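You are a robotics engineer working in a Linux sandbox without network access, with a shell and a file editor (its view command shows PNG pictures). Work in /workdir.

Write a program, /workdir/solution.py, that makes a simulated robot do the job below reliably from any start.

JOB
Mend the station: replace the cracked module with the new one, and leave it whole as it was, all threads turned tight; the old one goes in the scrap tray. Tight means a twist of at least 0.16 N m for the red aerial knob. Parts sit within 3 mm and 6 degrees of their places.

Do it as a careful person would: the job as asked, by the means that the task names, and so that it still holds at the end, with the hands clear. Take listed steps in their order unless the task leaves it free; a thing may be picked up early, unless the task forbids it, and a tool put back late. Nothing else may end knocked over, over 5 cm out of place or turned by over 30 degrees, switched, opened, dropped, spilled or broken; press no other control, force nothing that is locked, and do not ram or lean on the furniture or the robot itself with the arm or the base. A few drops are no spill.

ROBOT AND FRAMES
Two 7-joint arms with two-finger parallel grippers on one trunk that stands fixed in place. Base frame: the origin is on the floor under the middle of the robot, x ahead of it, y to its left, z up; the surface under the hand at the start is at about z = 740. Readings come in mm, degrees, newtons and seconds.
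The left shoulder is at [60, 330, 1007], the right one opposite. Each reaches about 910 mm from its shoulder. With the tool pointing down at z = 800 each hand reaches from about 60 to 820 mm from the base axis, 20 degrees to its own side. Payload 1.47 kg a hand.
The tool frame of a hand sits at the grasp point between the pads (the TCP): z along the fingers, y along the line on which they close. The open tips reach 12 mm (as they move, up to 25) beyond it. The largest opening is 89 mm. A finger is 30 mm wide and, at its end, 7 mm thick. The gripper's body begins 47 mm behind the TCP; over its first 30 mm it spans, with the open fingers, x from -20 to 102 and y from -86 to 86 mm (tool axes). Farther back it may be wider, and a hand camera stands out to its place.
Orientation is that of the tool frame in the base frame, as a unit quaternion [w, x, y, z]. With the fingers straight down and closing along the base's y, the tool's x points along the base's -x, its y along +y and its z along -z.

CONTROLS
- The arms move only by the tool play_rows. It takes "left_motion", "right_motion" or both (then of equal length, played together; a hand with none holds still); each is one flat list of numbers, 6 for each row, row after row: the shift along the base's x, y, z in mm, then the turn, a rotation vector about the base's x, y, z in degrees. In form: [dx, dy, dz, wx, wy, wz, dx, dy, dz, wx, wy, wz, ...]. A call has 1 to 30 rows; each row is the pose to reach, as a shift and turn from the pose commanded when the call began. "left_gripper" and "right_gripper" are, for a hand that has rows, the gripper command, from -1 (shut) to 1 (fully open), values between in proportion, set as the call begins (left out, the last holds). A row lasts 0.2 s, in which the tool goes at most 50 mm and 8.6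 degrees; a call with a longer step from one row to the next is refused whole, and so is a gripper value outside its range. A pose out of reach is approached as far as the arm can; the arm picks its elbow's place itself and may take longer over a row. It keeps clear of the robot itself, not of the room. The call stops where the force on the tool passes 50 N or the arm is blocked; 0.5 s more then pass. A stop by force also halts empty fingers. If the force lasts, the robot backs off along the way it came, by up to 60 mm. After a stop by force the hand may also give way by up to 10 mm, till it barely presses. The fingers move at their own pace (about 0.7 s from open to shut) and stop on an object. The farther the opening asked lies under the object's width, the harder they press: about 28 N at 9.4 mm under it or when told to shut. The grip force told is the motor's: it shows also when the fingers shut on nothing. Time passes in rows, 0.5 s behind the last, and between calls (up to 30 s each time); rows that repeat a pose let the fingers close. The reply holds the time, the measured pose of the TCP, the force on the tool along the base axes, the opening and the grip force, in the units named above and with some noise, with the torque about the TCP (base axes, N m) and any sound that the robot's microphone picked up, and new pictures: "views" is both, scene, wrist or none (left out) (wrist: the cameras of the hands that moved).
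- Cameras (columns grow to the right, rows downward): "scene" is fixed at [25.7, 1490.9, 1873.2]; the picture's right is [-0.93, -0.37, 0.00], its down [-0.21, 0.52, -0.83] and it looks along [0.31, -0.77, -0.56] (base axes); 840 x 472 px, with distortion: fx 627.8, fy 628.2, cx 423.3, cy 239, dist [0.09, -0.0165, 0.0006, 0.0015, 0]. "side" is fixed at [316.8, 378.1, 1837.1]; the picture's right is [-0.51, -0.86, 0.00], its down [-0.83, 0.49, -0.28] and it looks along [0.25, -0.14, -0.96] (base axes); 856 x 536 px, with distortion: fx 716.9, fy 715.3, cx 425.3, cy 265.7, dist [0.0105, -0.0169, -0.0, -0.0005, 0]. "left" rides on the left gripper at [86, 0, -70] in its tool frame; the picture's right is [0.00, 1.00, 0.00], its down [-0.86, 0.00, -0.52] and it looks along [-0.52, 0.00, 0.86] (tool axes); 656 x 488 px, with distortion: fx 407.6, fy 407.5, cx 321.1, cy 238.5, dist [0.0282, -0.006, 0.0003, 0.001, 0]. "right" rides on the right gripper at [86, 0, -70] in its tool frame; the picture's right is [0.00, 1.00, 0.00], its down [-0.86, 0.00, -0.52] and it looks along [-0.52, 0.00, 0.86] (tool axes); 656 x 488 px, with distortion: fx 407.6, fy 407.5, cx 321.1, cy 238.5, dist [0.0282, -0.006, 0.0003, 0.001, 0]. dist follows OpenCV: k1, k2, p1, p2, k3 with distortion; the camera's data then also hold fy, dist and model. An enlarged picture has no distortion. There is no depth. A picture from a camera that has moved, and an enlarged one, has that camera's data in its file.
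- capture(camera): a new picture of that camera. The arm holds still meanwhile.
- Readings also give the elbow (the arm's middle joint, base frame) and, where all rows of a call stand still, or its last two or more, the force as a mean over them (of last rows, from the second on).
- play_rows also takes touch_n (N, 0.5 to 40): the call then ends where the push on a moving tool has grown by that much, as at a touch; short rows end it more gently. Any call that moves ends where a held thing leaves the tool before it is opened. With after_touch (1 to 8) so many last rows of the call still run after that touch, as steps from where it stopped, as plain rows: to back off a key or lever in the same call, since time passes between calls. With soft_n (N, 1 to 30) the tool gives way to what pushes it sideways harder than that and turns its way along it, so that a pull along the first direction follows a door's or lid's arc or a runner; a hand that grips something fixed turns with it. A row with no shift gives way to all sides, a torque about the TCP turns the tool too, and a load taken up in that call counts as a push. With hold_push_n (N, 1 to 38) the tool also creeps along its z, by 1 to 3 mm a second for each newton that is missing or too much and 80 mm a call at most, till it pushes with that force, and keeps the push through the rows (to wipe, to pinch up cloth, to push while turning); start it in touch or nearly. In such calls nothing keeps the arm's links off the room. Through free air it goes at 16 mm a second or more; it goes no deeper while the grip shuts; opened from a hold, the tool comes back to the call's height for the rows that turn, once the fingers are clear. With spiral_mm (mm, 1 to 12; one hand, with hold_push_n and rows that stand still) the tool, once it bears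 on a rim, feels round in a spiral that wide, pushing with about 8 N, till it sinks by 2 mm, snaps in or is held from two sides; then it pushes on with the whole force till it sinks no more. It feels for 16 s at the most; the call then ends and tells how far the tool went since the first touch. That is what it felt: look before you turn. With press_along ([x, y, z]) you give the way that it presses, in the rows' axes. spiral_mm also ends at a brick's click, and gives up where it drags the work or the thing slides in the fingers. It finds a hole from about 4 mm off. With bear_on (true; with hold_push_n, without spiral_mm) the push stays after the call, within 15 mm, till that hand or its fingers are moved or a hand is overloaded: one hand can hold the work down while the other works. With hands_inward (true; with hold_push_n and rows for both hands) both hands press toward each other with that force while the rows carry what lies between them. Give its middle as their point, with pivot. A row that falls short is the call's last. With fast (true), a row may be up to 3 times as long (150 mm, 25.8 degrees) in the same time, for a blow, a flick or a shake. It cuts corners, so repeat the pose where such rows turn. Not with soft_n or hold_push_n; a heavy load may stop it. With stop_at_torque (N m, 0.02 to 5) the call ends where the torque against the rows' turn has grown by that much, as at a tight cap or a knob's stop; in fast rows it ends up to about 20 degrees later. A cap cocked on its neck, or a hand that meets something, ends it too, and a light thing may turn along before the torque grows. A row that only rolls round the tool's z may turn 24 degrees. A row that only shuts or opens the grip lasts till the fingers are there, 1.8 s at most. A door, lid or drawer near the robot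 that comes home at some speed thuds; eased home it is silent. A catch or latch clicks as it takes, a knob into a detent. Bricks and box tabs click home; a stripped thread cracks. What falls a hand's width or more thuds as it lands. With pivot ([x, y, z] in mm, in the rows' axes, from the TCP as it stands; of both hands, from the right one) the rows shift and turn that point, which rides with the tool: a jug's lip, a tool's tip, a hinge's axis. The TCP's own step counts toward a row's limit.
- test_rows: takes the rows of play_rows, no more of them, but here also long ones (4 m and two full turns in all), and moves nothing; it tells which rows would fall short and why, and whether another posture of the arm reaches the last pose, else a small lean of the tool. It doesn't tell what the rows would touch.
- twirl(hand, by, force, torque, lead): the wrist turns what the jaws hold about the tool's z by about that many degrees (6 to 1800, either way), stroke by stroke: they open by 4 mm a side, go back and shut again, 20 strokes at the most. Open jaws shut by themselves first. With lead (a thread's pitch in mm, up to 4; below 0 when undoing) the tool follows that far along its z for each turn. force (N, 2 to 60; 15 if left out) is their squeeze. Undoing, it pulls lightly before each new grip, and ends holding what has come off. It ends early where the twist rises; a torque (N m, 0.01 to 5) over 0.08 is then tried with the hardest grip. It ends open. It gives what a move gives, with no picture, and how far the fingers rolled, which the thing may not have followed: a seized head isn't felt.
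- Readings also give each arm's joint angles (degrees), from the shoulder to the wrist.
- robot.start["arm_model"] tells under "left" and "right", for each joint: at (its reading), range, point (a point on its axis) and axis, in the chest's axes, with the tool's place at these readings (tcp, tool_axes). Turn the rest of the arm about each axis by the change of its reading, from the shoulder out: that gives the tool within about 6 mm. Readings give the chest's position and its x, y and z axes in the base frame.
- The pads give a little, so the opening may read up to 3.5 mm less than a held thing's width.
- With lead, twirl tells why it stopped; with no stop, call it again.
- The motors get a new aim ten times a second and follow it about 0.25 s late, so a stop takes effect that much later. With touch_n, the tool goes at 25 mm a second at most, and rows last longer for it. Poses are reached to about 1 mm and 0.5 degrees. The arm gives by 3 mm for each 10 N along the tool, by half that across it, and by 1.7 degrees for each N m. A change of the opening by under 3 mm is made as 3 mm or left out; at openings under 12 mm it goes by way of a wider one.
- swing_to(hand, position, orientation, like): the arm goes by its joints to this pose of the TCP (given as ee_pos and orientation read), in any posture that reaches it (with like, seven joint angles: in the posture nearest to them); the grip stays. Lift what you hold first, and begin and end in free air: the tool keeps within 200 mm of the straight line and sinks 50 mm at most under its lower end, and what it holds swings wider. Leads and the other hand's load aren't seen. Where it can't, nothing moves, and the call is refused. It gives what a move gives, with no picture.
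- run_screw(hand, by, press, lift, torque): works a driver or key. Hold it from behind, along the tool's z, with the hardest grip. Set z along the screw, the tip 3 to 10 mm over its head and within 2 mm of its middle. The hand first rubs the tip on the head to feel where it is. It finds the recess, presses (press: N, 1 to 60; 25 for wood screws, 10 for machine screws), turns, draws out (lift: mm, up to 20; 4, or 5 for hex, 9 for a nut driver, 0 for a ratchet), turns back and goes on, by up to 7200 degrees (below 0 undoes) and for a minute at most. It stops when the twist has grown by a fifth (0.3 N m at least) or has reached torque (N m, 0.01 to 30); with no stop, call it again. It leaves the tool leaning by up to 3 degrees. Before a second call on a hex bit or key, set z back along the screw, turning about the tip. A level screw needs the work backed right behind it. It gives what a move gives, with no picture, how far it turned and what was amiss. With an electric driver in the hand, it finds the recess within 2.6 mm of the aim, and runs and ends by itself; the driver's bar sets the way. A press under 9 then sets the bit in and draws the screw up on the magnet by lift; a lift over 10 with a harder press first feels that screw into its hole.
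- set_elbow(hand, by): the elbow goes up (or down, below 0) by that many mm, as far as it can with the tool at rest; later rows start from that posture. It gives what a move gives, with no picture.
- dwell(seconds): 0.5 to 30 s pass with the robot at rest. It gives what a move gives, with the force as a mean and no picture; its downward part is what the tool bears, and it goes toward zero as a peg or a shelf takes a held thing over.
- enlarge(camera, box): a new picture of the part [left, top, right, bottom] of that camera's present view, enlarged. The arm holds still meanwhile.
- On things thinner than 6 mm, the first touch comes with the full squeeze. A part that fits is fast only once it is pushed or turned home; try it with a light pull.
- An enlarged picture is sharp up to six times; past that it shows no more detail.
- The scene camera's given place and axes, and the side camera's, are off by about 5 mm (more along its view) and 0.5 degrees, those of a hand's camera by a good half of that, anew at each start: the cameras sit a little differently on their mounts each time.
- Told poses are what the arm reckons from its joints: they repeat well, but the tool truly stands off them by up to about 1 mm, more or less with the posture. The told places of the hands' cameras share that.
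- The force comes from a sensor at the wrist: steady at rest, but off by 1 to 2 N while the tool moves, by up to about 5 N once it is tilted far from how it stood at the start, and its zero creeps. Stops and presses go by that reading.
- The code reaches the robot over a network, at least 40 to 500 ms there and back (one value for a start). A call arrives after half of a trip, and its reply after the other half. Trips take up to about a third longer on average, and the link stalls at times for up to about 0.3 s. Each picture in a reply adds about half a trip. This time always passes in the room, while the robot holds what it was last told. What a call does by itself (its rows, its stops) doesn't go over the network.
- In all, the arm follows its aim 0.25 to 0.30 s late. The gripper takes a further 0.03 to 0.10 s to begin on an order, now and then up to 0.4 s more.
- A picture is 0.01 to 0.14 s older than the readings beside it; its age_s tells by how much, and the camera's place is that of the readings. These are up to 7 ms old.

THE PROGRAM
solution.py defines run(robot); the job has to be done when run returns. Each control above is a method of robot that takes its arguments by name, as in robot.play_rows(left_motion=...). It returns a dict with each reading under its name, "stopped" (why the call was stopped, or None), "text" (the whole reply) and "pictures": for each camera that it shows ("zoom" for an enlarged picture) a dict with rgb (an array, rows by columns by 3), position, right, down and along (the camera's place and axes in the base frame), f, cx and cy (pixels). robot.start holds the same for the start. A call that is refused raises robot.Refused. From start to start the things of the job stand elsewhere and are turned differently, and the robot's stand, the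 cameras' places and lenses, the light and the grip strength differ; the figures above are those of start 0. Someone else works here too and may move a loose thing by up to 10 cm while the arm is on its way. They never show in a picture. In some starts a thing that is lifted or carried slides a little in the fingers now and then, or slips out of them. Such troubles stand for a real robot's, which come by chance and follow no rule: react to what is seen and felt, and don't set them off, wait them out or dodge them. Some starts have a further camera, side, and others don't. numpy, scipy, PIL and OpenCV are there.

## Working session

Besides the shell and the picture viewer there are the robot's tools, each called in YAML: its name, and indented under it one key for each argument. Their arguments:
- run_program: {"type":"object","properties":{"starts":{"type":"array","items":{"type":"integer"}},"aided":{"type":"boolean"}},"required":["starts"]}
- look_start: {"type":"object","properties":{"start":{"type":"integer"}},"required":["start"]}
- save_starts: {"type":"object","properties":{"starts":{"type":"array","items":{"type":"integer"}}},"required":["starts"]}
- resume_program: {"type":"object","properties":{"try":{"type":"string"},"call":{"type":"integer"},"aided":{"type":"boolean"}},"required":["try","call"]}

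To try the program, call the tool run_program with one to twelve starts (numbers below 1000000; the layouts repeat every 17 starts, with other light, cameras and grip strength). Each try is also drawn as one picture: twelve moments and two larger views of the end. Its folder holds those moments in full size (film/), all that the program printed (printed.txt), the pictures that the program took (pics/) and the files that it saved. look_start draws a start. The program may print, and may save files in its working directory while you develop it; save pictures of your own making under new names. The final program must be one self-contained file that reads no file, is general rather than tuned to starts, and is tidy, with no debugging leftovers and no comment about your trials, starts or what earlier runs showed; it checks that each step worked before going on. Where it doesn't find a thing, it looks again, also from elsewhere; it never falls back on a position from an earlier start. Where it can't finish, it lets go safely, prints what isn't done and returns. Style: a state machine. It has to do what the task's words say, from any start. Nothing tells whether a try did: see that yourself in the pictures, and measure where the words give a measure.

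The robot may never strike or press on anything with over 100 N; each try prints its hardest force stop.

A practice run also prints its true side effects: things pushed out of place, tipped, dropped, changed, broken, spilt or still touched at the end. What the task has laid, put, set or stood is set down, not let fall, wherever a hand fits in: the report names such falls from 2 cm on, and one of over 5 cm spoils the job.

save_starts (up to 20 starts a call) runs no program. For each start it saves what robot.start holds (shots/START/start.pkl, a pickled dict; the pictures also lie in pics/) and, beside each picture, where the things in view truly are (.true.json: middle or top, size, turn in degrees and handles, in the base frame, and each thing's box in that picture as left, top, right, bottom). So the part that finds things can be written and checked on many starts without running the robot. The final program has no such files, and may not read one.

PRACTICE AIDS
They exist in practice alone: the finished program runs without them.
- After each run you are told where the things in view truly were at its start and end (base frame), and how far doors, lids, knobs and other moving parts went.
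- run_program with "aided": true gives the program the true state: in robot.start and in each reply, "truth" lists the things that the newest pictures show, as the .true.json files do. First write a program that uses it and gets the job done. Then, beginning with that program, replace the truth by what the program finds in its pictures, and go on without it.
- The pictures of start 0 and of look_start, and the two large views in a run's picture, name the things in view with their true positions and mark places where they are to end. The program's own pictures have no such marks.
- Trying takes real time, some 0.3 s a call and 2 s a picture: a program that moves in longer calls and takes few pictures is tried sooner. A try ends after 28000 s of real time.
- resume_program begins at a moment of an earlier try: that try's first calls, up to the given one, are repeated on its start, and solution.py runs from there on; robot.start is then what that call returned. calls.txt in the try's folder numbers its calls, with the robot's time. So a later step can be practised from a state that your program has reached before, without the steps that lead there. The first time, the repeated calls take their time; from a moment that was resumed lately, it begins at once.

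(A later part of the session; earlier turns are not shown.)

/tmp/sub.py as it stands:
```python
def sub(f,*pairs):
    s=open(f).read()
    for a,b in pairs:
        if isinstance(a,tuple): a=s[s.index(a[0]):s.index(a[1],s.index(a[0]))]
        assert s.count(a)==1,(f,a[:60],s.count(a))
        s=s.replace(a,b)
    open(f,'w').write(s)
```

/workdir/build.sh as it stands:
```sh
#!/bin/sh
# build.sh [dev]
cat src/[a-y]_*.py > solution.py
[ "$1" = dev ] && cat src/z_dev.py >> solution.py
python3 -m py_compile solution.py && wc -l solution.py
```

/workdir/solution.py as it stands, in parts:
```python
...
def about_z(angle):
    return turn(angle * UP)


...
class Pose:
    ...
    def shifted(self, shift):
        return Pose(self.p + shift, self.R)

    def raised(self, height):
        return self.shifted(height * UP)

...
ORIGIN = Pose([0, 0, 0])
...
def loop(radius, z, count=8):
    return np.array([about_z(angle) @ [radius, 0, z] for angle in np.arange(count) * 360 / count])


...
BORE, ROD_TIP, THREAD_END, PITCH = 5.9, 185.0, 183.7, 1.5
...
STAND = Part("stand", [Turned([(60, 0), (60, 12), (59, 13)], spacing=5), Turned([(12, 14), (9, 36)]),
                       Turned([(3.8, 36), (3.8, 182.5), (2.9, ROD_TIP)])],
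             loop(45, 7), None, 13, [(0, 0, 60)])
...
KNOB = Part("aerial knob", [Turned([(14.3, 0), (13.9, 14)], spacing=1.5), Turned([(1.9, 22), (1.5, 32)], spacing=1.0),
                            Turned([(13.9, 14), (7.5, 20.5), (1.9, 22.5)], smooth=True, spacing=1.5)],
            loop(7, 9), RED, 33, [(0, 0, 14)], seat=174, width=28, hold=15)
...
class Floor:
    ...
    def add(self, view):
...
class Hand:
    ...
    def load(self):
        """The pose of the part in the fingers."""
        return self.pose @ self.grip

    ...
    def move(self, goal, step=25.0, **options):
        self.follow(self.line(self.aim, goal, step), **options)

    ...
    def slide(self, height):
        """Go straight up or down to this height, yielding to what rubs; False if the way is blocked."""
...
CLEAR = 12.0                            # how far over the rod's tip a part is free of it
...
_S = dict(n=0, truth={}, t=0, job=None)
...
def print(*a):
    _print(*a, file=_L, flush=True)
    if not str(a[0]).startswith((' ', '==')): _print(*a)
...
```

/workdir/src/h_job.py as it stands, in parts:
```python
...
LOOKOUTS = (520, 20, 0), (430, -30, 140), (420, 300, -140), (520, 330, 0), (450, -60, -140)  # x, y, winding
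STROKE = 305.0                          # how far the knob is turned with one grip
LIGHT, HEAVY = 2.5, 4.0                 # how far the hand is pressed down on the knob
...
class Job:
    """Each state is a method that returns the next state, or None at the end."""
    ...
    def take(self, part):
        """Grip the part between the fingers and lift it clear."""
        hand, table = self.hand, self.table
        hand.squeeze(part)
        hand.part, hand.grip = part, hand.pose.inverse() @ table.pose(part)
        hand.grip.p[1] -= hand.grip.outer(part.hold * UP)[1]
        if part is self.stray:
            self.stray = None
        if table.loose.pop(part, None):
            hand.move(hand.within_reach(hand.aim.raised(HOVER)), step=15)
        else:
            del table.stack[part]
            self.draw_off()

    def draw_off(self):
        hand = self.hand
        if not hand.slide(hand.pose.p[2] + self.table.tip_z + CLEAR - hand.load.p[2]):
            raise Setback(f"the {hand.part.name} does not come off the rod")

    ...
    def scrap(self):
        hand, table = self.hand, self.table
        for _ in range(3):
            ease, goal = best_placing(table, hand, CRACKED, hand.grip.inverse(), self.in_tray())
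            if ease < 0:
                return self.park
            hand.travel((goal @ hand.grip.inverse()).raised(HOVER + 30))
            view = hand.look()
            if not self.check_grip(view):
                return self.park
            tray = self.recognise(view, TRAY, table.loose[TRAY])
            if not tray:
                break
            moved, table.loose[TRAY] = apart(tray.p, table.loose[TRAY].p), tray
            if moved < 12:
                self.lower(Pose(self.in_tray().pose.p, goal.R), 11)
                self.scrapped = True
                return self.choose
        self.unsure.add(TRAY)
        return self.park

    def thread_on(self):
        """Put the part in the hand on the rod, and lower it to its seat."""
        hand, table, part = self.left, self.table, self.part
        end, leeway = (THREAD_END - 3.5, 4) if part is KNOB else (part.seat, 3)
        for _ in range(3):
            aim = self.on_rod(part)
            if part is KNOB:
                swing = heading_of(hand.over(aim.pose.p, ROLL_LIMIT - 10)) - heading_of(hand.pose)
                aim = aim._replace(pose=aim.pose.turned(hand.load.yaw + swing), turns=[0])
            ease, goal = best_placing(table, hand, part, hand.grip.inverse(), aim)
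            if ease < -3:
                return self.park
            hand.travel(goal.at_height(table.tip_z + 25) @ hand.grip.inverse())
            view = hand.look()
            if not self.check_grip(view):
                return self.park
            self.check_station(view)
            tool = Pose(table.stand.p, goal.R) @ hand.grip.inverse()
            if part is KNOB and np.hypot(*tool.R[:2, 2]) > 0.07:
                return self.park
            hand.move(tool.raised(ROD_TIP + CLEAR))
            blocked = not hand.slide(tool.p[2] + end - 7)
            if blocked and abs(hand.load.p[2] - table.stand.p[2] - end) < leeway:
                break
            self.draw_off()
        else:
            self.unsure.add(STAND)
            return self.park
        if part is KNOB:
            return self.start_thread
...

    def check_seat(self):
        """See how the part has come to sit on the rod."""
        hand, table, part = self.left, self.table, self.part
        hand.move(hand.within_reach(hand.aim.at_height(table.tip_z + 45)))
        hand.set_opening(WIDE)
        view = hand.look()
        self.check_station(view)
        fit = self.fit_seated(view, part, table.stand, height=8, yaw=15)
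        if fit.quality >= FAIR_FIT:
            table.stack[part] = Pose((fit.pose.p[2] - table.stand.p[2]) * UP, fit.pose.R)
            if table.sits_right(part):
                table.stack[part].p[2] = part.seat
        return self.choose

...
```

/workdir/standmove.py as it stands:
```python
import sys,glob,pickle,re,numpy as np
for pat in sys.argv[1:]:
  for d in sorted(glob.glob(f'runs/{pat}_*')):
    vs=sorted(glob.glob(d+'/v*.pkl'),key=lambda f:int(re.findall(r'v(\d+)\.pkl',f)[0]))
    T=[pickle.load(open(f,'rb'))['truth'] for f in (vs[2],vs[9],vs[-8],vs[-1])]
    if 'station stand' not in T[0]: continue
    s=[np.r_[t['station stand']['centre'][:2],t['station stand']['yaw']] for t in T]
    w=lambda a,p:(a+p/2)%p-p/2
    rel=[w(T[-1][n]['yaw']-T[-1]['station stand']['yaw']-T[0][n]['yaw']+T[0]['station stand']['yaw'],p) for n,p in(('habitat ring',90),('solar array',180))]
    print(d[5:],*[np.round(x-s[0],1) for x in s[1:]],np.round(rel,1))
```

```bash
cd /workdir && cat > /tmp/e7.py <<'E'
exec(open('/tmp/sub.py').read())
sub('src/h_job.py',
 ("        end, leeway = (THREAD_END - 3.5, 4) if part is KNOB else (part.seat, 3)\n        for _ in range(3):","        for _ in range(3):"),
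 (("            hand.move(tool.raised(ROD_TIP + CLEAR))\n","            self.draw_off()\n        else:\n            self.unsure.add(STAND)"),
  "            if self.slide_down_rod(tool):\n                break\n"),
 ("    def check_seat(self):",'''    def slide_down_rod(self, tool):
        """Lower the part, a little aside each time it bears on the rod's tip; True if it has gone all the way."""
        hand, part = self.left, self.part
        end, leeway = (THREAD_END - 3.5, 4) if part is KNOB else (part.seat, 3)
        for shift in PROBES:
            hand.move(tool.shifted(shift).raised(ROD_TIP + CLEAR))
            blocked = not hand.slide(tool.p[2] + end - 7)
            height = hand.load.p[2] - self.table.stand.p[2]
            seated = blocked and abs(height - end) < leeway
            if seated or height < ROD_TIP - 6:
                return seated
        return False

    def check_seat(self):'''),
 ("STROKE = 305.0 ","PROBES = ORIGIN.p, *loop(1.8, 0, 6)[[0, 2, 4, 1, 3, 5]]     # where round its aim a bore seeks the rod\nSTROKE = 305.0 "),
)
E
python3 /tmp/e7.py; awk 'length>120' src/[a-h]*.py; grep -n "def thread_on" -A46 src/h_job.py
cat > x_bias.py <<'E'

import random as _rnd
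_sd = Job.slide_down_rod
def _sd2(self, tool):
    if not hasattr(self, 'rng'): self.rng = _rnd.Random(int(self.robot.start['pictures']['left']['rgb'].astype(int).sum())); self.bias = {}
    b = self.bias.setdefault(self.part, about_z(self.rng.uniform(0, 360)) @ [1.8, 0, 0]); c = _S['calls']
    ok = _sd(self, tool.shifted(b)); print(f'BIAS {self.part.name[:4]} ok {ok} calls {_S["calls"] - c}'); return ok
Job.slide_down_rod = _sd2
E
./build.sh dev && cat x_bias.py >> solution.py
```

```text
511:    def thread_on(self):
512-        """Put the part in the hand on the rod, and lower it to its seat."""
513-        hand, table, part = self.left, self.table, self.part
514-        for _ in range(3):
515-            aim = self.on_rod(part)
516-            if part is KNOB:
517-                swing = heading_of(hand.over(aim.pose.p, ROLL_LIMIT - 10)) - heading_of(hand.pose)
518-                aim = aim._replace(pose=aim.pose.turned(hand.load.yaw + swing), turns=[0])
519-            ease, goal = best_placing(table, hand, part, hand.grip.inverse(), aim)
520-            if ease < -3:
521-                return self.park
522-            hand.travel(goal.at_height(table.tip_z + 25) @ hand.grip.inverse())
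523-            view = hand.look()
524-            if not self.check_grip(view):
525-                return self.park
526-            self.check_station(view)
527-            tool = Pose(table.stand.p, goal.R) @ hand.grip.inverse()
528-            if part is KNOB and np.hypot(*tool.R[:2, 2]) > 0.07:
529-                return self.park
530-            if self.slide_down_rod(tool):
531-                break
532-            self.draw_off()
533-        else:
534-            self.unsure.add(STAND)
535-            return self.park
536-        if part is KNOB:
537-            return self.start_thread
538-        table.stack[part] = Pose(part.seat * UP, about_z(hand.load.yaw))
539-        hand.let_go()
540-        return self.check_seat
541-
542-    def slide_down_rod(self, tool):
543-        """Lower the part, a little aside each time it bears on the rod's tip; True if it has gone all the way."""
544-        hand, part = self.left, self.part
545-        end, leeway = (THREAD_END - 3.5, 4) if part is KNOB else (part.seat, 3)
546-        for shift in PROBES:
547-            hand.move(tool.shifted(shift).raised(ROD_TIP + CLEAR))
548-            blocked = not hand.slide(tool.p[2] + end - 7)
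549-            height = hand.load.p[2] - self.table.stand.p[2]
550-            seated = blocked and abs(height - end) < leeway
551-            if seated or height < ROD_TIP - 6:
552-                return seated
553-        return False
554-
555-    def check_seat(self):
556-        """See how the part has come to sit on the rod."""
557-        hand, table, part = self.left, self.table, self.part
1860 solution.py
```

run_program:
  starts: [308,240,245,251,252,254]
  aided: true

```text
start 308: the program ran to its end; ended at 830 s after 378 calls; force stops 0; side effects: none; picture: runs/052_start308/film.png
truly, at the start (base frame, mm): station stand middle [550.0, 320.0, 840.0], turned -67.0 degrees; engine module middle [550.0, 320.0, 795.0], turned -67.0 degrees; new module middle [379.0, 34.0, 760.0], turned -33.0 degrees; habitat ring middle [550.0, 320.0, 859.0], turned -67.0 degrees; crew module middle [550.0, 320.0, 889.0], turned -67.0 degrees; solar array middle [550.0, 320.0, 912.0], turned -67.0 degrees; red aerial knob middle [550.0, 320.0, 938.0], turned -67.0 degrees; cracked module middle [550.0, 320.0, 826.0], turned -67.0 degrees; scrap tray top [571.0, -12.0, 752.0], turned -88.0 degrees; scrap tray middle [571.0, -12.0, 761.0], turned -88.0 degrees
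truly, at the end (base frame, mm): station stand middle [550.0, 320.0, 840.0], turned -65.0 degrees; engine module middle [550.0, 320.0, 795.0], turned -66.0 degrees; new module middle [549.0, 320.0, 826.0], turned -33.0 degrees; habitat ring middle [550.0, 320.0, 859.0], turned -65.0 degrees; crew module middle [550.0, 320.0, 889.0], turned -66.0 degrees; solar array middle [550.0, 320.0, 912.0], turned -66.0 degrees; red aerial knob middle [550.0, 320.0, 938.0], turned -130.0 degrees; cracked module middle [572.0, -14.0, 772.0], turned -66.0 degrees; scrap tray top [571.0, -12.0, 752.0], turned -88.0 degrees
BIAS new  ok True calls 6
BIAS habi ok True calls 15
BIAS crew ok True calls 24
BIAS sola ok True calls 5
BIAS aeri ok True calls 4
The knob is turned to 0.27 N m
The station is mended
END robot time 829.5 real 914.4231848716736 calls 378

start 240: the program ran to its end; ended at 965 s after 470 calls; force stops 0; side effects: none; picture: runs/052_start240/film.png
truly, at the start (base frame, mm): station stand middle [550.0, 320.0, 840.0], turned -67.0 degrees; engine module middle [550.0, 320.0, 795.0], turned -67.0 degrees; new module middle [379.0, 34.0, 760.0], turned -33.0 degrees; habitat ring middle [550.0, 320.0, 859.0], turned -67.0 degrees; crew module middle [550.0, 320.0, 889.0], turned -67.0 degrees; solar array middle [550.0, 320.0, 912.0], turned -67.0 degrees; red aerial knob middle [550.0, 320.0, 938.0], turned -67.0 degrees; cracked module middle [550.0, 320.0, 826.0], turned -67.0 degrees; scrap tray top [571.0, -12.0, 752.0], turned -88.0 degrees; scrap tray middle [571.0, -12.0, 761.0], turned -88.0 degrees
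truly, at the end (base frame, mm): station stand middle [550.0, 320.0, 840.0], turned -67.0 degrees; engine module middle [550.0, 319.0, 795.0], turned -67.0 degrees; new module middle [550.0, 320.0, 826.0], turned -34.0 degrees; habitat ring middle [550.0, 320.0, 859.0], turned -67.0 degrees; crew module middle [550.0, 320.0, 889.0], turned -67.0 degrees; solar array middle [550.0, 320.0, 912.0], turned -67.0 degrees; red aerial knob middle [550.0, 320.0, 938.0], turned 110.0 degrees; cracked module middle [572.0, -13.0, 772.0], turned -67.0 degrees; scrap tray top [571.0, -12.0, 752.0], turned -88.0 degrees
BIAS new  ok True calls 6
BIAS habi ok False calls 5
BIAS habi ok False calls 4
BIAS habi ok False calls 5
BIAS habi ok False calls 5
BIAS habi ok True calls 6
BIAS crew ok True calls 24
BIAS sola ok False calls 17
BIAS sola ok True calls 16
BIAS aeri ok True calls 4
The knob is turned to 0.27 N m
The station is mended
END robot time 964.6 real 1023.1935703754425 calls 470

start 245: the program ran to its end; ended at 1113 s after 502 calls; force stops 0; side effects: none; picture: runs/052_start245/film.png
truly, at the start (base frame, mm): station stand middle [705.0, 106.0, 840.0], turned -106.0 degrees; new module middle [606.0, -136.0, 768.0], turned -14.0 degrees; habitat ring middle [705.0, 106.0, 859.0], turned -106.0 degrees; crew module middle [705.0, 106.0, 889.0], turned -106.0 degrees; solar array middle [705.0, 106.0, 912.0], turned -106.0 degrees; red aerial knob middle [705.0, 106.0, 938.0], turned -106.0 degrees; cracked module middle [705.0, 106.0, 826.0], turned -106.0 degrees; scrap tray top [716.0, -242.0, 752.0], turned -87.0 degrees
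truly, at the end (base frame, mm): station stand middle [704.0, 106.0, 840.0], turned -106.0 degrees; engine module middle [704.0, 106.0, 795.0], turned -106.0 degrees; new module middle [705.0, 106.0, 826.0], turned -15.0 degrees; habitat ring middle [704.0, 106.0, 859.0], turned -107.0 degrees; crew module middle [705.0, 106.0, 889.0], turned -106.0 degrees; solar array middle [705.0, 106.0, 912.0], turned -106.0 degrees; red aerial knob middle [704.0, 106.0, 938.0], turned -139.0 degrees; cracked module middle [726.0, -241.0, 772.0], turned -105.0 degrees; scrap tray top [716.0, -242.0, 752.0], turned -87.0 degrees
BIAS new  ok True calls 17
BIAS habi ok False calls 5
BIAS habi ok True calls 6
BIAS crew ok True calls 19
BIAS sola ok False calls 4
BIAS sola ok False calls 4
BIAS sola ok False calls 4
BIAS sola ok False calls 4
BIAS sola ok False calls 5
BIAS sola ok True calls 4
BIAS aeri ok True calls 4
The knob is turned to 0.27 N m
The station is mended
END robot time 1112.9 real 1103.6305167675018 calls 502

start 251: the program ran to its end; ended at 881 s after 368 calls; force stops 0; side effects: none; picture: runs/052_start251/film.png
truly, at the start (base frame, mm): station stand middle [595.0, -5.0, 840.0], turned -141.0 degrees; engine module middle [595.0, -5.0, 795.0], turned -141.0 degrees; new module middle [456.0, -96.0, 768.0], turned 69.0 degrees; habitat ring middle [595.0, -5.0, 860.0], turned -141.0 degrees; crew module middle [595.0, -5.0, 889.0], turned -141.0 degrees; solar array middle [595.0, -5.0, 912.0], turned -141.0 degrees; red aerial knob middle [595.0, -5.0, 938.0], turned -141.0 degrees; cracked module middle [595.0, -5.0, 826.0], turned -141.0 degrees; scrap tray top [556.0, -177.0, 752.0], turned -94.0 degrees; scrap tray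 middle [556.0, -177.0, 761.0], turned -94.0 degrees
truly, at the end (base frame, mm): station stand middle [595.0, -5.0, 840.0], turned -142.0 degrees; engine module middle [595.0, -4.0, 795.0], turned -142.0 degrees; new module middle [595.0, -5.0, 826.0], turned 68.0 degrees; habitat ring middle [596.0, -4.0, 859.0], turned -142.0 degrees; crew module middle [595.0, -4.0, 889.0], turned -141.0 degrees; solar array middle [596.0, -4.0, 912.0], turned -142.0 degrees; red aerial knob middle [595.0, -5.0, 938.0], turned 21.0 degrees; cracked module middle [557.0, -178.0, 772.0], turned -153.0 degrees; scrap tray top [556.0, -177.0, 752.0], turned -94.0 degrees
BIAS new  ok True calls 13
BIAS habi ok True calls 6
BIAS crew ok True calls 9
BIAS sola ok True calls 12
BIAS aeri ok True calls 4
The knob is turned to 0.27 N m
The station is mended
END robot time 880.6 real 955.5708520412445 calls 368

start 252: the program ran to its end; ended at 808 s after 370 calls; force stops 0; side effects: none; picture: runs/052_start252/film.png
truly, at the start (base frame, mm): station stand middle [690.0, 64.0, 840.0], turned -117.0 degrees; engine module middle [690.0, 64.0, 795.0], turned -117.0 degrees; new module middle [421.0, -22.0, 760.0], turned -2.0 degrees; habitat ring middle [690.0, 64.0, 860.0], turned -117.0 degrees; crew module middle [690.0, 64.0, 889.0], turned -117.0 degrees; solar array middle [690.0, 64.0, 912.0], turned -117.0 degrees; red aerial knob middle [690.0, 64.0, 938.0], turned -117.0 degrees; cracked module middle [690.0, 64.0, 826.0], turned -117.0 degrees; scrap tray top [625.0, -190.0, 752.0], turned -90.0 degrees
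truly, at the end (base frame, mm): station stand middle [693.0, 63.0, 840.0], turned -123.0 degrees; engine module middle [693.0, 63.0, 795.0], turned -123.0 degrees; new module middle [693.0, 64.0, 826.0], turned -8.0 degrees; habitat ring middle [693.0, 63.0, 859.0], turned -122.0 degrees; crew module middle [693.0, 63.0, 889.0], turned -123.0 degrees; solar array middle [693.0, 63.0, 912.0], turned -122.0 degrees; red aerial knob middle [693.0, 63.0, 938.0], turned 176.0 degrees; cracked module middle [626.0, -191.0, 772.0], turned -117.0 degrees; scrap tray top [625.0, -190.0, 752.0], turned -90.0 degrees
BIAS new  ok True calls 13
BIAS habi ok True calls 5
BIAS crew ok False calls 4
BIAS crew ok True calls 7
BIAS sola ok True calls 5
BIAS aeri ok True calls 7
The knob is turned to 0.27 N m
The station is mended
END robot time 808.4 real 885.7370805740356 calls 370

start 254: the program ran to its end; ended at 814 s after 376 calls; force stops 0; side effects: none; picture: runs/052_start254/film.png
truly, at the start (base frame, mm): station stand middle [661.0, 163.0, 840.0], turned -74.0 degrees; engine module middle [661.0, 163.0, 795.0], turned -74.0 degrees; new module middle [486.0, -118.0, 765.0], turned -30.0 degrees; habitat ring middle [661.0, 163.0, 860.0], turned -74.0 degrees; crew module middle [661.0, 163.0, 889.0], turned -74.0 degrees; solar array middle [661.0, 163.0, 912.0], turned -74.0 degrees; red aerial knob middle [661.0, 163.0, 938.0], turned -74.0 degrees; cracked module middle [661.0, 163.0, 826.0], turned -74.0 degrees; scrap tray top [601.0, -159.0, 752.0], turned 0.0 degrees; scrap tray middle [601.0, -159.0, 761.0], turned 0.0 degrees
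truly, at the end (base frame, mm): station stand middle [662.0, 162.0, 840.0], turned -76.0 degrees; engine module middle [662.0, 162.0, 795.0], turned -76.0 degrees; new module middle [662.0, 162.0, 826.0], turned -12.0 degrees; habitat ring middle [662.0, 162.0, 859.0], turned -76.0 degrees; crew module middle [662.0, 162.0, 889.0], turned -77.0 degrees; solar array middle [662.0, 162.0, 912.0], turned -76.0 degrees; red aerial knob middle [662.0, 162.0, 938.0], turned -23.0 degrees; cracked module middle [601.0, -160.0, 772.0], turned -71.0 degrees; scrap tray top [601.0, -159.0, 752.0], turned 0.0 degrees
BIAS new  ok True calls 17
BIAS habi ok True calls 5
BIAS crew ok True calls 14
BIAS sola ok True calls 13
BIAS aeri ok True calls 4
The knob is turned to 0.27 N m
The station is mended
END robot time 813.9 real 896.8638880252838 calls 376
```

```bash
cd /workdir && for s in 240 245 252; do grep -B5 "ok False calls [45]" runs/052_start$s/log.txt | grep -E "touch|BIAS" | cut -c1-125 | sed 's/ J\[[^]]*\]//' | head -12; echo; done; grep -E "view.*stati|^== (thread_on|start_th|turn_home|tighten|unscrew)" runs/052_start252/log.txt | cut -c1-90
```

```text
  #205 l27 touch4.0 @556.0 315.8 966.8 e 0.4 0.2 92.5 h159 s63 w30.8 P 0.0 1.1 0.8 T-0.04 TOU
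  #206 l24 touch4.0 @555.6 316.2 965.8 e -0.4 0.4 91.5 h159 s64 w30.8 P -0.4 0.9 -0.1 T-0.07 
  #207 l23 touch4.0 @555.5 316.3 956.4 e -0.1 0.1 82.1 h159 s67 w30.8 P -0.1 1.6 1.0 T-0.05 T
  #208 l21 touch4.0 @555.6 316.3 956.5 e 0.1 0.0 82.2 h159 s67 w30.8 P 0.2 0.9 0.9 T-0.04 TOU
BIAS habi ok False calls 5
  #215 l27 touch4.0 @555.6 316.4 956.1 e -0.2 0.9 80.9 h159 s67 w30.8 P -0.1 0.6 0.1 T-0.03 
  #216 l21 touch4.0 @555.8 316.3 956.2 e 0.2 -0.1 81.0 h159 s67 w30.8 P -0.4 1.0 0.1 T-0.06 
  #217 l21 touch4.0 @555.7 316.3 956.3 e -0.1 0.0 81.1 h159 s67 w30.8 P -0.1 0.5 0.4 T-0.08 
BIAS habi ok False calls 4
  #224 l27 touch4.0 @556.4 315.7 967.2 e 0.2 0.3 91.6 h159 s62 w30.8 P -0.2 0.7 0.0 T-0.04 T
  #225 l23 touch4.0 @556.9 315.5 967.6 e 0.5 -0.2 92.0 h159 s62 w30.8 P 0.0 0.2 0.4 T-0.06 T
  #226 l24 touch4.0 @555.9 316.3 956.5 e -1.0 0.8 80.9 h159 s67 w30.8 P -0.5 1.5 0.4 T-0.06 

  #256 l27 touch4.0 @699.0 103.9 966.3 e 1.3 -0.5 91.6 h30 s97 w30.7 P 1.0 -0.3 -0.2 T-0.03 
  #257 l23 touch4.0 @698.4 104.0 956.5 e -0.6 0.1 81.8 h30 s100 w30.7 P 2.2 -0.5 -0.3 T-0.04
  #258 l21 touch4.0 @698.7 103.9 956.4 e 0.3 -0.1 81.7 h30 s101 w30.7 P 2.3 -0.3 0.0 T-0.01 
  #259 l21 touch4.0 @698.6 104.0 956.4 e -0.1 0.1 81.7 h30 s100 w30.7 P 2.6 -0.4 -0.1 T-0.03
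BIAS habi ok False calls 5
  #325 l13 touch4.0 @705.3 105.3 947.8 e -0.1 0.8 23.8 h60 s13 w28.7 P -1.1 1.5 0.5 T0.01 TOUC
  #326 l6 touch4.0 @705.1 105.2 947.8 e -0.2 -0.1 23.8 h60 s14 w28.7 P -0.5 0.7 -0.4 T0.01 TOU
  #327 l6 touch4.0 @705.1 105.2 947.7 e 0.0 0.0 23.7 h60 s14 w28.7 P 0.0 0.9 -0.3 T0.01 TOUCH 
BIAS sola ok False calls 4
  #334 l13 touch4.0 @705.1 105.3 947.9 e -0.7 0.9 26.7 h60 s14 w28.7 P 0.0 0.4 0.3 T0.01 TOUCH 
  #335 l7 touch4.0 @705.2 105.3 947.9 e 0.1 0.0 26.7 h60 s13 w28.7 P -0.4 0.5 0.6 T0.01 TOUCH 
  #336 l7 touch4.0 @705.2 105.3 947.9 e 0.0 0.0 26.7 h60 s13 w28.7 P -0.3 0.4 0.3 T0.01 TOUCH 

  #236 l20 touch4.0 @689.4 63.0 948.7 e 0.0 0.9 51.6 h-90 s13 w36.0 P 0.4 1.1 0.8 T0.02 TOUCH 
  #237 l13 touch4.0 @689.5 62.9 948.7 e 0.1 -0.1 51.6 h-90 s13 w36.0 P 0.3 0.9 1.1 T0.02 TOUCH 
  #238 l13 touch4.0 @689.5 62.9 948.7 e 0.0 0.0 51.6 h-90 s13 w36.0 P -0.1 1.2 0.3 T0.03 TOUCH 
BIAS crew ok False calls 4

== unscrew aerial knob t=78 call 30
== thread_on new module t=410 call 178
== thread_on habitat ring t=465 call 208
== thread_on crew module t=505 call 230
== thread_on solar array t=564 call 263
== thread_on aerial knob t=603 call 285
== start_thread aerial knob t=619 call 296
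== turn_home aerial knob t=630 call 303
== tighten aerial knob t=724 call 334
  view 45 (call 343) stati stand [693, 63, 840, -123, 0]; engin modul [693, 63, 795, -123,
```

```bash
cd /workdir && cat > /tmp/e8.py <<'E'
exec(open('/tmp/sub.py').read())
sub('src/h_job.py',
 ("                break\n            self.draw_off()\n        else:\n            self.unsure.add(STAND)\n            return self.park\n        if part is KNOB:","                break\n        else:\n            self.unsure.add(STAND)\n            return self.park\n        if part is KNOB:"),
 (("            seated = blocked and","        return False\n\n    def check_seat"),
'''            if blocked and abs(height - end) < leeway:
                return True
            self.draw_off()
            if height < ROD_TIP - 16:
                break
'''),
 ("a little aside each time it bears on the rod's tip; True","a little aside each time it catches near the tip; True"),
)
E
python3 /tmp/e8.py; awk '/^== thread_on aer/{f=1} /^== measure/{if(f)exit} f' runs/052_start252/log.txt | grep -v "fit v\|swing" | sed 's/ J\[[^]]*\]//; s/ e [-0-9. ]* h/ h/; s/ s[0-9]* w/ w/; s/stopped.*/STOP/; s/stop_0/st/' | cut -c1-90; python3 standmove.py 052 2>/dev/null | tail -8 | cut -c1-160
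```

```text
== thread_on aerial knob t=603 call 285
  #286 l6  @425.3 145.5 1054.5 h-65 w28.1 P 0.7 0.1 -0.2 T0.02  
  #288 l2  @681.2 67.3 985.0 h-63 w28.1 P 0.3 -0.3 -0.3 T0.02  
  view 44 (call 289) aeria knob [680, 69, 974, -151, 0]
  #290 l1  @691.5 62.4 972.8 h-63 w28.1 P 0.6 0.6 -0.1 T0.03  
  #291 l6 touch4.0 @691.2 62.3 958.6 h-63 w28.1 P -0.8 0.7 0.5 T0.03 TOUCH 
  #292 l3 touch4.0 @690.7 62.6 956.2 h-63 w28.1 P -2.2 1.7 -2.6 T0.02 TOUCH 
  #293 l2 touch4.0 @691.6 61.4 959.6 h-63 w28.1 P -0.3 0.1 0.5 T0.03 TOUCH 
  #294 l3 touch4.0 @690.6 62.4 956.3 h-63 w28.1 P -0.3 0.2 0.7 T0.02 TOUCH 
  #295 l2 touch4.0 @690.7 62.4 956.3 h-63 w28.1 P -1.0 0.4 0.4 T0.02 TOUCH 
  #296 l2 touch4.0 @690.6 62.4 956.3 h-63 w28.1 P -0.6 0.3 0.5 T0.02 TOUCH 
BIAS aeri ok True calls 7
== start_thread aerial knob t=619 call 296
  #297 l17  @693.9 64.8 955.3 h-7 w28.1 P 4.7 1.0 1.6 T0.03  
  #298 l3  @693.7 64.7 955.4 h-8 w28.1 P 4.1 1.1 -0.5 T0.03  
  #299 l3  @693.5 64.8 955.4 h-8 w28.1 P 3.9 0.9 -0.6 T0.02  
  #300 l3  @693.4 64.0 955.3 h-8 w28.1 P 3.7 1.7 -1.3 T0.01  
  #301 l3  @692.8 64.2 955.7 h-8 w28.1 P 3.6 1.1 -2.9 T0.0  
  #302 l1  @693.1 64.6 955.6 h-8 w28.1 P 3.7 1.2 -0.5 T0.0  
  #303 l2  @691.0 62.5 955.4 h-8 w43.9 P -0.2 0.2 0.2 T0.02  
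== turn_home aerial knob t=630 call 303
  #304 l13  @694.1 64.3 957.8 h-152 w49.9 P 0.1 0.3 0.6 T0.02  
  #305 l2  @693.9 64.2 956.2 h-152 w27.6 P -1.5 0.6 -0.5 T0.04  
  #306 l3  @693.8 64.3 956.2 h-152 w27.6 P 0.9 -2.8 -0.1 T0.04  
  #307 l8  @694.2 63.4 957.3 h-55 w49.9 P -0.2 -0.4 -0.4 T0.02  
  #308 l2  @693.6 62.4 957.4 h-55 w27.1 P -2.5 -0.6 0.2 T0.04  
  #309 l3  @693.5 62.4 957.4 h-55 w27.1 P -0.1 0.2 0.1 T0.04  
  #310 l17 st.08 @694.1 63.6 956.3 h0 w27.1 P -0.2 1.3 2.9 T0.04  
  #311 l17  @693.6 63.2 955.9 h-61 w50.4 P 0.3 0.1 0.2 T0.04  
  #312 l2  @693.1 63.0 956.0 h-61 w27.1 P -3.2 0.1 0.1 T0.04  
  #313 l3  @693.1 63.0 956.0 h-61 w27.1 P -2.9 0.6 -0.1 T0.03  
  #314 l3  @693.0 63.0 956.0 h-61 w27.1 P 1.9 0.6 -0.1 T0.05  
  #315 l17 st.08 @693.3 63.6 954.8 h-6 w27.1 P -1.1 0.9 3.8 T0.05  
  #316 l17  @693.6 64.0 954.9 h-61 w50.4 P -0.4 -0.1 0.1 T0.02  
  #317 l2  @693.4 62.6 955.0 h-61 w27.1 P -2.4 -1.1 -0.4 T0.01  
  #318 l3  @693.3 62.7 955.0 h-61 w27.1 P 0.7 -2.7 0.1 T0.01  
  #319 l17 st.08 @693.8 63.8 954.0 h-6 w27.1 P 1.9 -1.3 3.5 T0.02  
  #320 l17  @693.3 63.6 953.6 h-61 w50.4 P -0.2 0.3 0.1 T0.02  
  #321 l2  @693.3 63.2 953.1 h-61 w27.6 P -1.0 -0.4 0.5 T0.02  
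  #322 l17 st.08 @693.6 63.7 952.0 h-6 w27.6 P -0.3 -0.4 4.2 T0.06  
  #323 l17  @692.9 62.5 952.0 h-60 w49.6 P 0.0 -0.5 -0.3 T0.03  
  #324 l2  @693.0 63.4 952.1 h-60 w28.1 P -0.8 -0.2 0.1 T0.02  
  #325 l17 st.08 @693.3 63.8 951.1 h-5 w28.1 P -0.2 -1.1 3.9 T0.05  
  #326 l17  @693.2 63.7 951.0 h-60 w49.9 P 0.2 0.3 0.3 T0.03  
  #327 l2  @692.9 63.7 950.6 h-60 w28.1 P -1.9 -1.1 -0.2 T0.02  
  #328 l3  @692.9 63.7 950.6 h-60 w28.1 P 0.5 -1.2 -0.3 T0.01  
  #329 l29 st.08 @693.0 63.8 949.5 h-5 w28.1 P 0.7 -1.4 4.2 T0.05  
  #330 l17  @693.6 63.9 949.0 h-60 w49.9 P -0.2 0.8 -0.4 T0.03  
  #331 l2  @693.2 63.2 949.7 h-60 w27.6 P -0.8 -0.9 0.3 T0.02  
  #332 l3  @693.2 63.2 949.7 h-60 w27.6 P -1.2 -1.0 0.3 T0.01  
  #333 l3  @693.0 63.3 949.7 h-60 w27.6 P 3.2 -1.4 0.4 T0.0  
  #334 l29 st.08 @693.0 63.1 949.6 h-84 w27.6 P -1.6 -0.1 0.2 T0.05 STOP
== tighten aerial knob t=724 call 334
  #335 l4  @693.4 63.0 949.6 h-84 w49.9 P 0.3 -0.6 0.3 T0.03  
  #336 l2  @693.0 63.6 949.7 h-84 w27.6 P -1.4 -0.3 0.0 T0.03  
  #337 l3  @692.9 63.7 949.7 h-84 w27.6 P 3.0 -0.7 -0.2 T0.01  
  #338 l30 st.27 @693.3 63.6 949.5 h-118 w27.6 P -2.0 0.4 0.7 T-0.14 STOP
The knob is turned to 0.27 N m
  #339 l2  @693.3 63.6 949.5 h-118 w43.9 P -0.1 -0.3 0.1 T0.03  
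052_start240 [0. 0. 0.] [0. 0. 1.] [0. 0. 0.] [0. 0.]
052_start245 [0. 0. 0.] [0. 0. 0.] [-1.  0.  0.] [-1.  0.]
052_start251 [0. 0. 0.] [0. 0. 0.] [ 0.  0. -1.] [0. 0.]
052_start252 [0. 0. 0.] [0. 0. 0.] [ 3. -1. -6.] [1. 1.]
052_start254 [0. 0. 0.] [0. 0. 0.] [ 1. -1. -2.] [0. 0.]
052_start308 [0. 0. 0.] [ 0. -1.  1.] [0. 0. 2.] [ 0. -1.]
```

```bash
cd /workdir && grep -E "^  #(289|29[0-9]|30[34]) " runs/052_start252/log.txt | cut -c1-130; grep "fit v44" runs/052_start252/log.txt | cut -c1-140; cat > sthr.py <<'E'
import glob,re,sys,numpy as np
R=[]
for f in sorted(sum((glob.glob(f'runs/{p}_*/log.txt') for p in sys.argv[1:]),[])):
    L=open(f).read().split('\n')
    for i,l in enumerate(L):
        if l.startswith('== start_thread'):
            m=re.search(r' e (\S+) (\S+) (\S+) h.* s(-?\d+) .* P (\S+) (\S+) (\S+)',L[i+1])
            if m: v=[float(x) for x in m.groups()]; R.append((np.hypot(v[4],v[5]),np.hypot(v[0],v[1]),v[3],int(f.split('start')[1].split('/')[0])%17,f[5:17]))
R.sort(reverse=True)
for r in R[:8]: print('push %.1f miss %.1f slack %d layout %d %s'%r)
print(len(R),'median',np.median([r[0] for r in R]).round(1))
E
python3 sthr.py 041 042 044 047 048 049 051 052
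```

```text
  #290 l1  @691.5 62.4 972.8 e 0.6 0.1 0.0 h-63 J[24, 54, -5, 34, 4, 91, 139] s3 w28.1 P 0.6 0.6 -0.1 T0.03  
  #291 l6 touch4.0 @691.2 62.3 958.6 e 0.3 0.0 9.6 h-63 J[25, 51, -5, 41, 4, 86, 138] s9 w28.1 P -0.8 0.7 0.5 T0.03 TOUCH 
  #292 l3 touch4.0 @690.7 62.6 956.2 e -0.5 0.3 7.2 h-63 J[25, 51, -5, 42, 4, 86, 138] s9 w28.1 P -2.2 1.7 -2.6 T0.02 TOUCH 
  #293 l2 touch4.0 @691.6 61.4 959.6 e 0.9 -1.2 10.6 h-63 J[25, 51, -5, 42, 4, 86, 138] s9 w28.1 P -0.3 0.1 0.5 T0.03 TOUCH 
  #294 l3 touch4.0 @690.6 62.4 956.3 e -1.0 1.0 7.3 h-63 J[25, 50, -5, 44, 4, 85, 138] s11 w28.1 P -0.3 0.2 0.7 T0.02 TOUCH 
  #295 l2 touch4.0 @690.7 62.4 956.3 e 0.1 0.0 7.3 h-63 J[25, 50, -5, 43, 4, 85, 138] s11 w28.1 P -1.0 0.4 0.4 T0.02 TOUCH 
  #296 l2 touch4.0 @690.6 62.4 956.3 e -0.1 0.0 7.3 h-63 J[25, 50, -5, 44, 4, 85, 138] s11 w28.1 P -0.6 0.3 0.5 T0.02 TOUCH 
  #297 l17  @693.9 64.8 955.3 e 3.5 2.3 2.8 h-7 J[10, 55, 33, 41, -27, 88, -155] s9 w28.1 P 4.7 1.0 1.6 T0.03  
  #298 l3  @693.7 64.7 955.4 e 3.3 2.2 0.1 h-8 J[10, 55, 33, 40, -27, 89, -155] s9 w28.1 P 4.1 1.1 -0.5 T0.03  
  #299 l3  @693.5 64.8 955.4 e 3.1 2.3 -0.7 h-8 J[10, 55, 33, 40, -27, 89, -155] s9 w28.1 P 3.9 0.9 -0.6 T0.02  
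  #303 l2  @691.0 62.5 955.4 e 0.6 0.0 0.1 h-8 J[10, 55, 33, 41, -27, 89, -156] s10 w43.9 P -0.2 0.2 0.2 T0.02  
  #304 l13  @694.1 64.3 957.8 e 1.0 -0.1 0.4 h-152 J[19, 53, 7, 38, -6, 88, 53] s6 w49.9 P 0.1 0.3 0.6 T0.02  
    fit v44 aerial1 q0.76 p1.0 @680.6 67.5 957.2 y-82.9 l1.5 mv 0.0 -0.4 0.8 r 0.1 1.4 0.0 | T 0.9 -1.9 -0.3 y68.1 l0
    fit v44 stand6 q0.67 p0.5 @689.3 63.5 748.0 y0.0 l0.0 mv -0.4 -0.2 0.0 r 0.0 0.0 0.0 | T -0.7 -0.5 0.5 y117.0 l0
push 5.1 miss 0.7 slack 103 layout 5 049_start243
push 4.8 miss 4.2 slack 9 layout 14 052_start252
push 4.3 miss 1.5 slack 106 layout 5 048_start226
push 4.3 miss 1.5 slack 108 layout 3 042_start207
push 4.3 miss 2.7 slack 57 layout 15 044_start219
push 4.2 miss 2.0 slack 193 layout 2 052_start240
push 4.2 miss 1.3 slack 67 layout 16 052_start254
push 4.1 miss 1.3 slack 13 layout 7 047_start228
46 median 2.8
```

```bash
cd /workdir && ./build.sh dev && cat x_bias.py >> solution.py
```

```text
1861 solution.py
```

run_program:
  starts: [240,245,256,264]
  aided: true

```text
start 240: the program ran to its end; ended at 874 s after 407 calls; force stops 0; side effects: none; picture: runs/053_start240/film.png
truly, at the start (base frame, mm): station stand middle [550.0, 320.0, 840.0], turned -67.0 degrees; engine module middle [550.0, 320.0, 795.0], turned -67.0 degrees; new module middle [379.0, 34.0, 760.0], turned -33.0 degrees; habitat ring middle [550.0, 320.0, 859.0], turned -67.0 degrees; crew module middle [550.0, 320.0, 889.0], turned -67.0 degrees; solar array middle [550.0, 320.0, 912.0], turned -67.0 degrees; red aerial knob middle [550.0, 320.0, 938.0], turned -67.0 degrees; cracked module middle [550.0, 320.0, 826.0], turned -67.0 degrees; scrap tray top [571.0, -12.0, 752.0], turned -88.0 degrees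; scrap tray middle [571.0, -12.0, 761.0], turned -88.0 degrees
truly, at the end (base frame, mm): station stand middle [550.0, 320.0, 840.0], turned -66.0 degrees; engine module middle [550.0, 320.0, 795.0], turned -66.0 degrees; new module middle [550.0, 320.0, 826.0], turned -33.0 degrees; habitat ring middle [549.0, 319.0, 859.0], turned -65.0 degrees; crew module middle [550.0, 320.0, 889.0], turned -65.0 degrees; solar array middle [550.0, 320.0, 912.0], turned -66.0 degrees; red aerial knob middle [550.0, 320.0, 938.0], turned 94.0 degrees; cracked module middle [572.0, -13.0, 772.0], turned -66.0 degrees; scrap tray top [571.0, -12.0, 752.0], turned -88.0 degrees
BIAS new  ok True calls 20
BIAS habi ok True calls 14
BIAS crew ok True calls 29
BIAS sola ok True calls 16
BIAS aeri ok True calls 4
The knob is turned to 0.27 N m
The station is mended
END robot time 873.8 real 863.6714158058167 calls 407

start 245: the program ran to its end; ended at 967 s after 442 calls; force stops 0; side effects: none; picture: runs/053_start245/film.png
truly, at the start (base frame, mm): station stand middle [705.0, 106.0, 840.0], turned -106.0 degrees; new module middle [606.0, -136.0, 768.0], turned -14.0 degrees; habitat ring middle [705.0, 106.0, 859.0], turned -106.0 degrees; crew module middle [705.0, 106.0, 889.0], turned -106.0 degrees; solar array middle [705.0, 106.0, 912.0], turned -106.0 degrees; red aerial knob middle [705.0, 106.0, 938.0], turned -106.0 degrees; cracked module middle [705.0, 106.0, 826.0], turned -106.0 degrees; scrap tray top [716.0, -242.0, 752.0], turned -87.0 degrees
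truly, at the end (base frame, mm): station stand middle [705.0, 106.0, 840.0], turned -106.0 degrees; engine module middle [705.0, 106.0, 795.0], turned -106.0 degrees; new module middle [705.0, 107.0, 826.0], turned -15.0 degrees; habitat ring middle [705.0, 106.0, 859.0], turned -106.0 degrees; crew module middle [705.0, 106.0, 889.0], turned -106.0 degrees; solar array middle [705.0, 107.0, 912.0], turned -106.0 degrees; red aerial knob middle [705.0, 106.0, 938.0], turned 101.0 degrees; cracked module middle [720.0, -241.0, 772.0], turned -105.0 degrees; scrap tray top [716.0, -242.0, 752.0], turned -87.0 degrees
BIAS new  ok True calls 16
BIAS habi ok True calls 5
BIAS crew ok True calls 24
BIAS sola ok True calls 31
BIAS aeri ok True calls 4
The knob is turned to 0.27 N m
The station is mended
END robot time 967.1 real 916.6105103492737 calls 442

start 256: the program ran to its end; ended at 756 s after 363 calls; force stops 0; side effects: none; picture: runs/053_start256/film.png
truly, at the start (base frame, mm): station stand middle [561.0, 235.0, 840.0], turned -134.0 degrees; engine module middle [561.0, 235.0, 795.0], turned -134.0 degrees; new module middle [567.0, -20.0, 768.0], turned 91.0 degrees; habitat ring middle [561.0, 235.0, 859.0], turned -134.0 degrees; crew module middle [561.0, 235.0, 889.0], turned -134.0 degrees; solar array middle [561.0, 235.0, 912.0], turned -134.0 degrees; red aerial knob middle [561.0, 235.0, 938.0], turned -134.0 degrees; cracked module middle [561.0, 235.0, 826.0], turned -134.0 degrees; scrap tray top [566.0, -143.0, 752.0], turned -91.0 degrees; scrap tray middle [566.0, -143.0, 761.0], turned -91.0 degrees; station board middle [605.0, 146.0, 744.0], turned -91.0 degrees
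truly, at the end (base frame, mm): station stand middle [561.0, 235.0, 840.0], turned -134.0 degrees; engine module middle [561.0, 235.0, 795.0], turned -134.0 degrees; new module middle [561.0, 235.0, 826.0], turned 91.0 degrees; habitat ring middle [561.0, 235.0, 859.0], turned -134.0 degrees; crew module middle [561.0, 235.0, 889.0], turned -134.0 degrees; solar array middle [561.0, 235.0, 912.0], turned -134.0 degrees; red aerial knob middle [561.0, 235.0, 938.0], turned 21.0 degrees; cracked module middle [567.0, -143.0, 772.0], turned 120.0 degrees; scrap tray top [566.0, -143.0, 752.0], turned -91.0 degrees
BIAS new  ok True calls 5
BIAS habi ok True calls 4
BIAS crew ok True calls 16
BIAS sola ok True calls 15
BIAS aeri ok True calls 4
The knob is turned to 0.27 N m
The station is mended
END robot time 756.1 real 791.8260998725891 calls 363

start 264: the program ran to its end; ended at 767 s after 347 calls; force stops 0; side effects: none; picture: runs/053_start264/film.png
truly, at the start (base frame, mm): station stand middle [709.0, 210.0, 840.0], turned -60.0 degrees; engine module middle [709.0, 210.0, 795.0], turned -60.0 degrees; new module middle [491.0, 62.0, 760.0], turned 45.0 degrees; habitat ring middle [709.0, 210.0, 860.0], turned -60.0 degrees; crew module middle [709.0, 210.0, 889.0], turned -60.0 degrees; solar array middle [709.0, 210.0, 912.0], turned -60.0 degrees; red aerial knob middle [709.0, 210.0, 938.0], turned -60.0 degrees; cracked module middle [709.0, 210.0, 826.0], turned -60.0 degrees; scrap tray top [634.0, -82.0, 752.0], turned -94.0 degrees
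truly, at the end (base frame, mm): station stand middle [708.0, 208.0, 840.0], turned -62.0 degrees; engine module middle [708.0, 208.0, 795.0], turned -63.0 degrees; new module middle [708.0, 208.0, 826.0], turned 42.0 degrees; habitat ring middle [708.0, 208.0, 859.0], turned -59.0 degrees; crew module middle [708.0, 208.0, 889.0], turned -61.0 degrees; solar array middle [708.0, 208.0, 912.0], turned -62.0 degrees; red aerial knob middle [708.0, 208.0, 938.0], turned 33.0 degrees; cracked module middle [636.0, -81.0, 772.0], turned -62.0 degrees; scrap tray top [634.0, -82.0, 752.0], turned -94.0 degrees
BIAS new  ok True calls 5
BIAS habi ok True calls 6
BIAS crew ok True calls 4
BIAS sola ok True calls 4
BIAS aeri ok True calls 4
The knob is turned to 0.27 N m
The station is mended
END robot time 767.2 real 790.6075210571289 calls 347
```

```bash
cd /workdir && ./build.sh; awk 'length>120' solution.py; grep -c -i -E "truth|BIAS|pickle" solution.py; cp solution.py final_054.py; md5sum solution.py
```

```text
1783 solution.py
0
605f071ba743f6a23e51ea004f2bfc6e  solution.py
```

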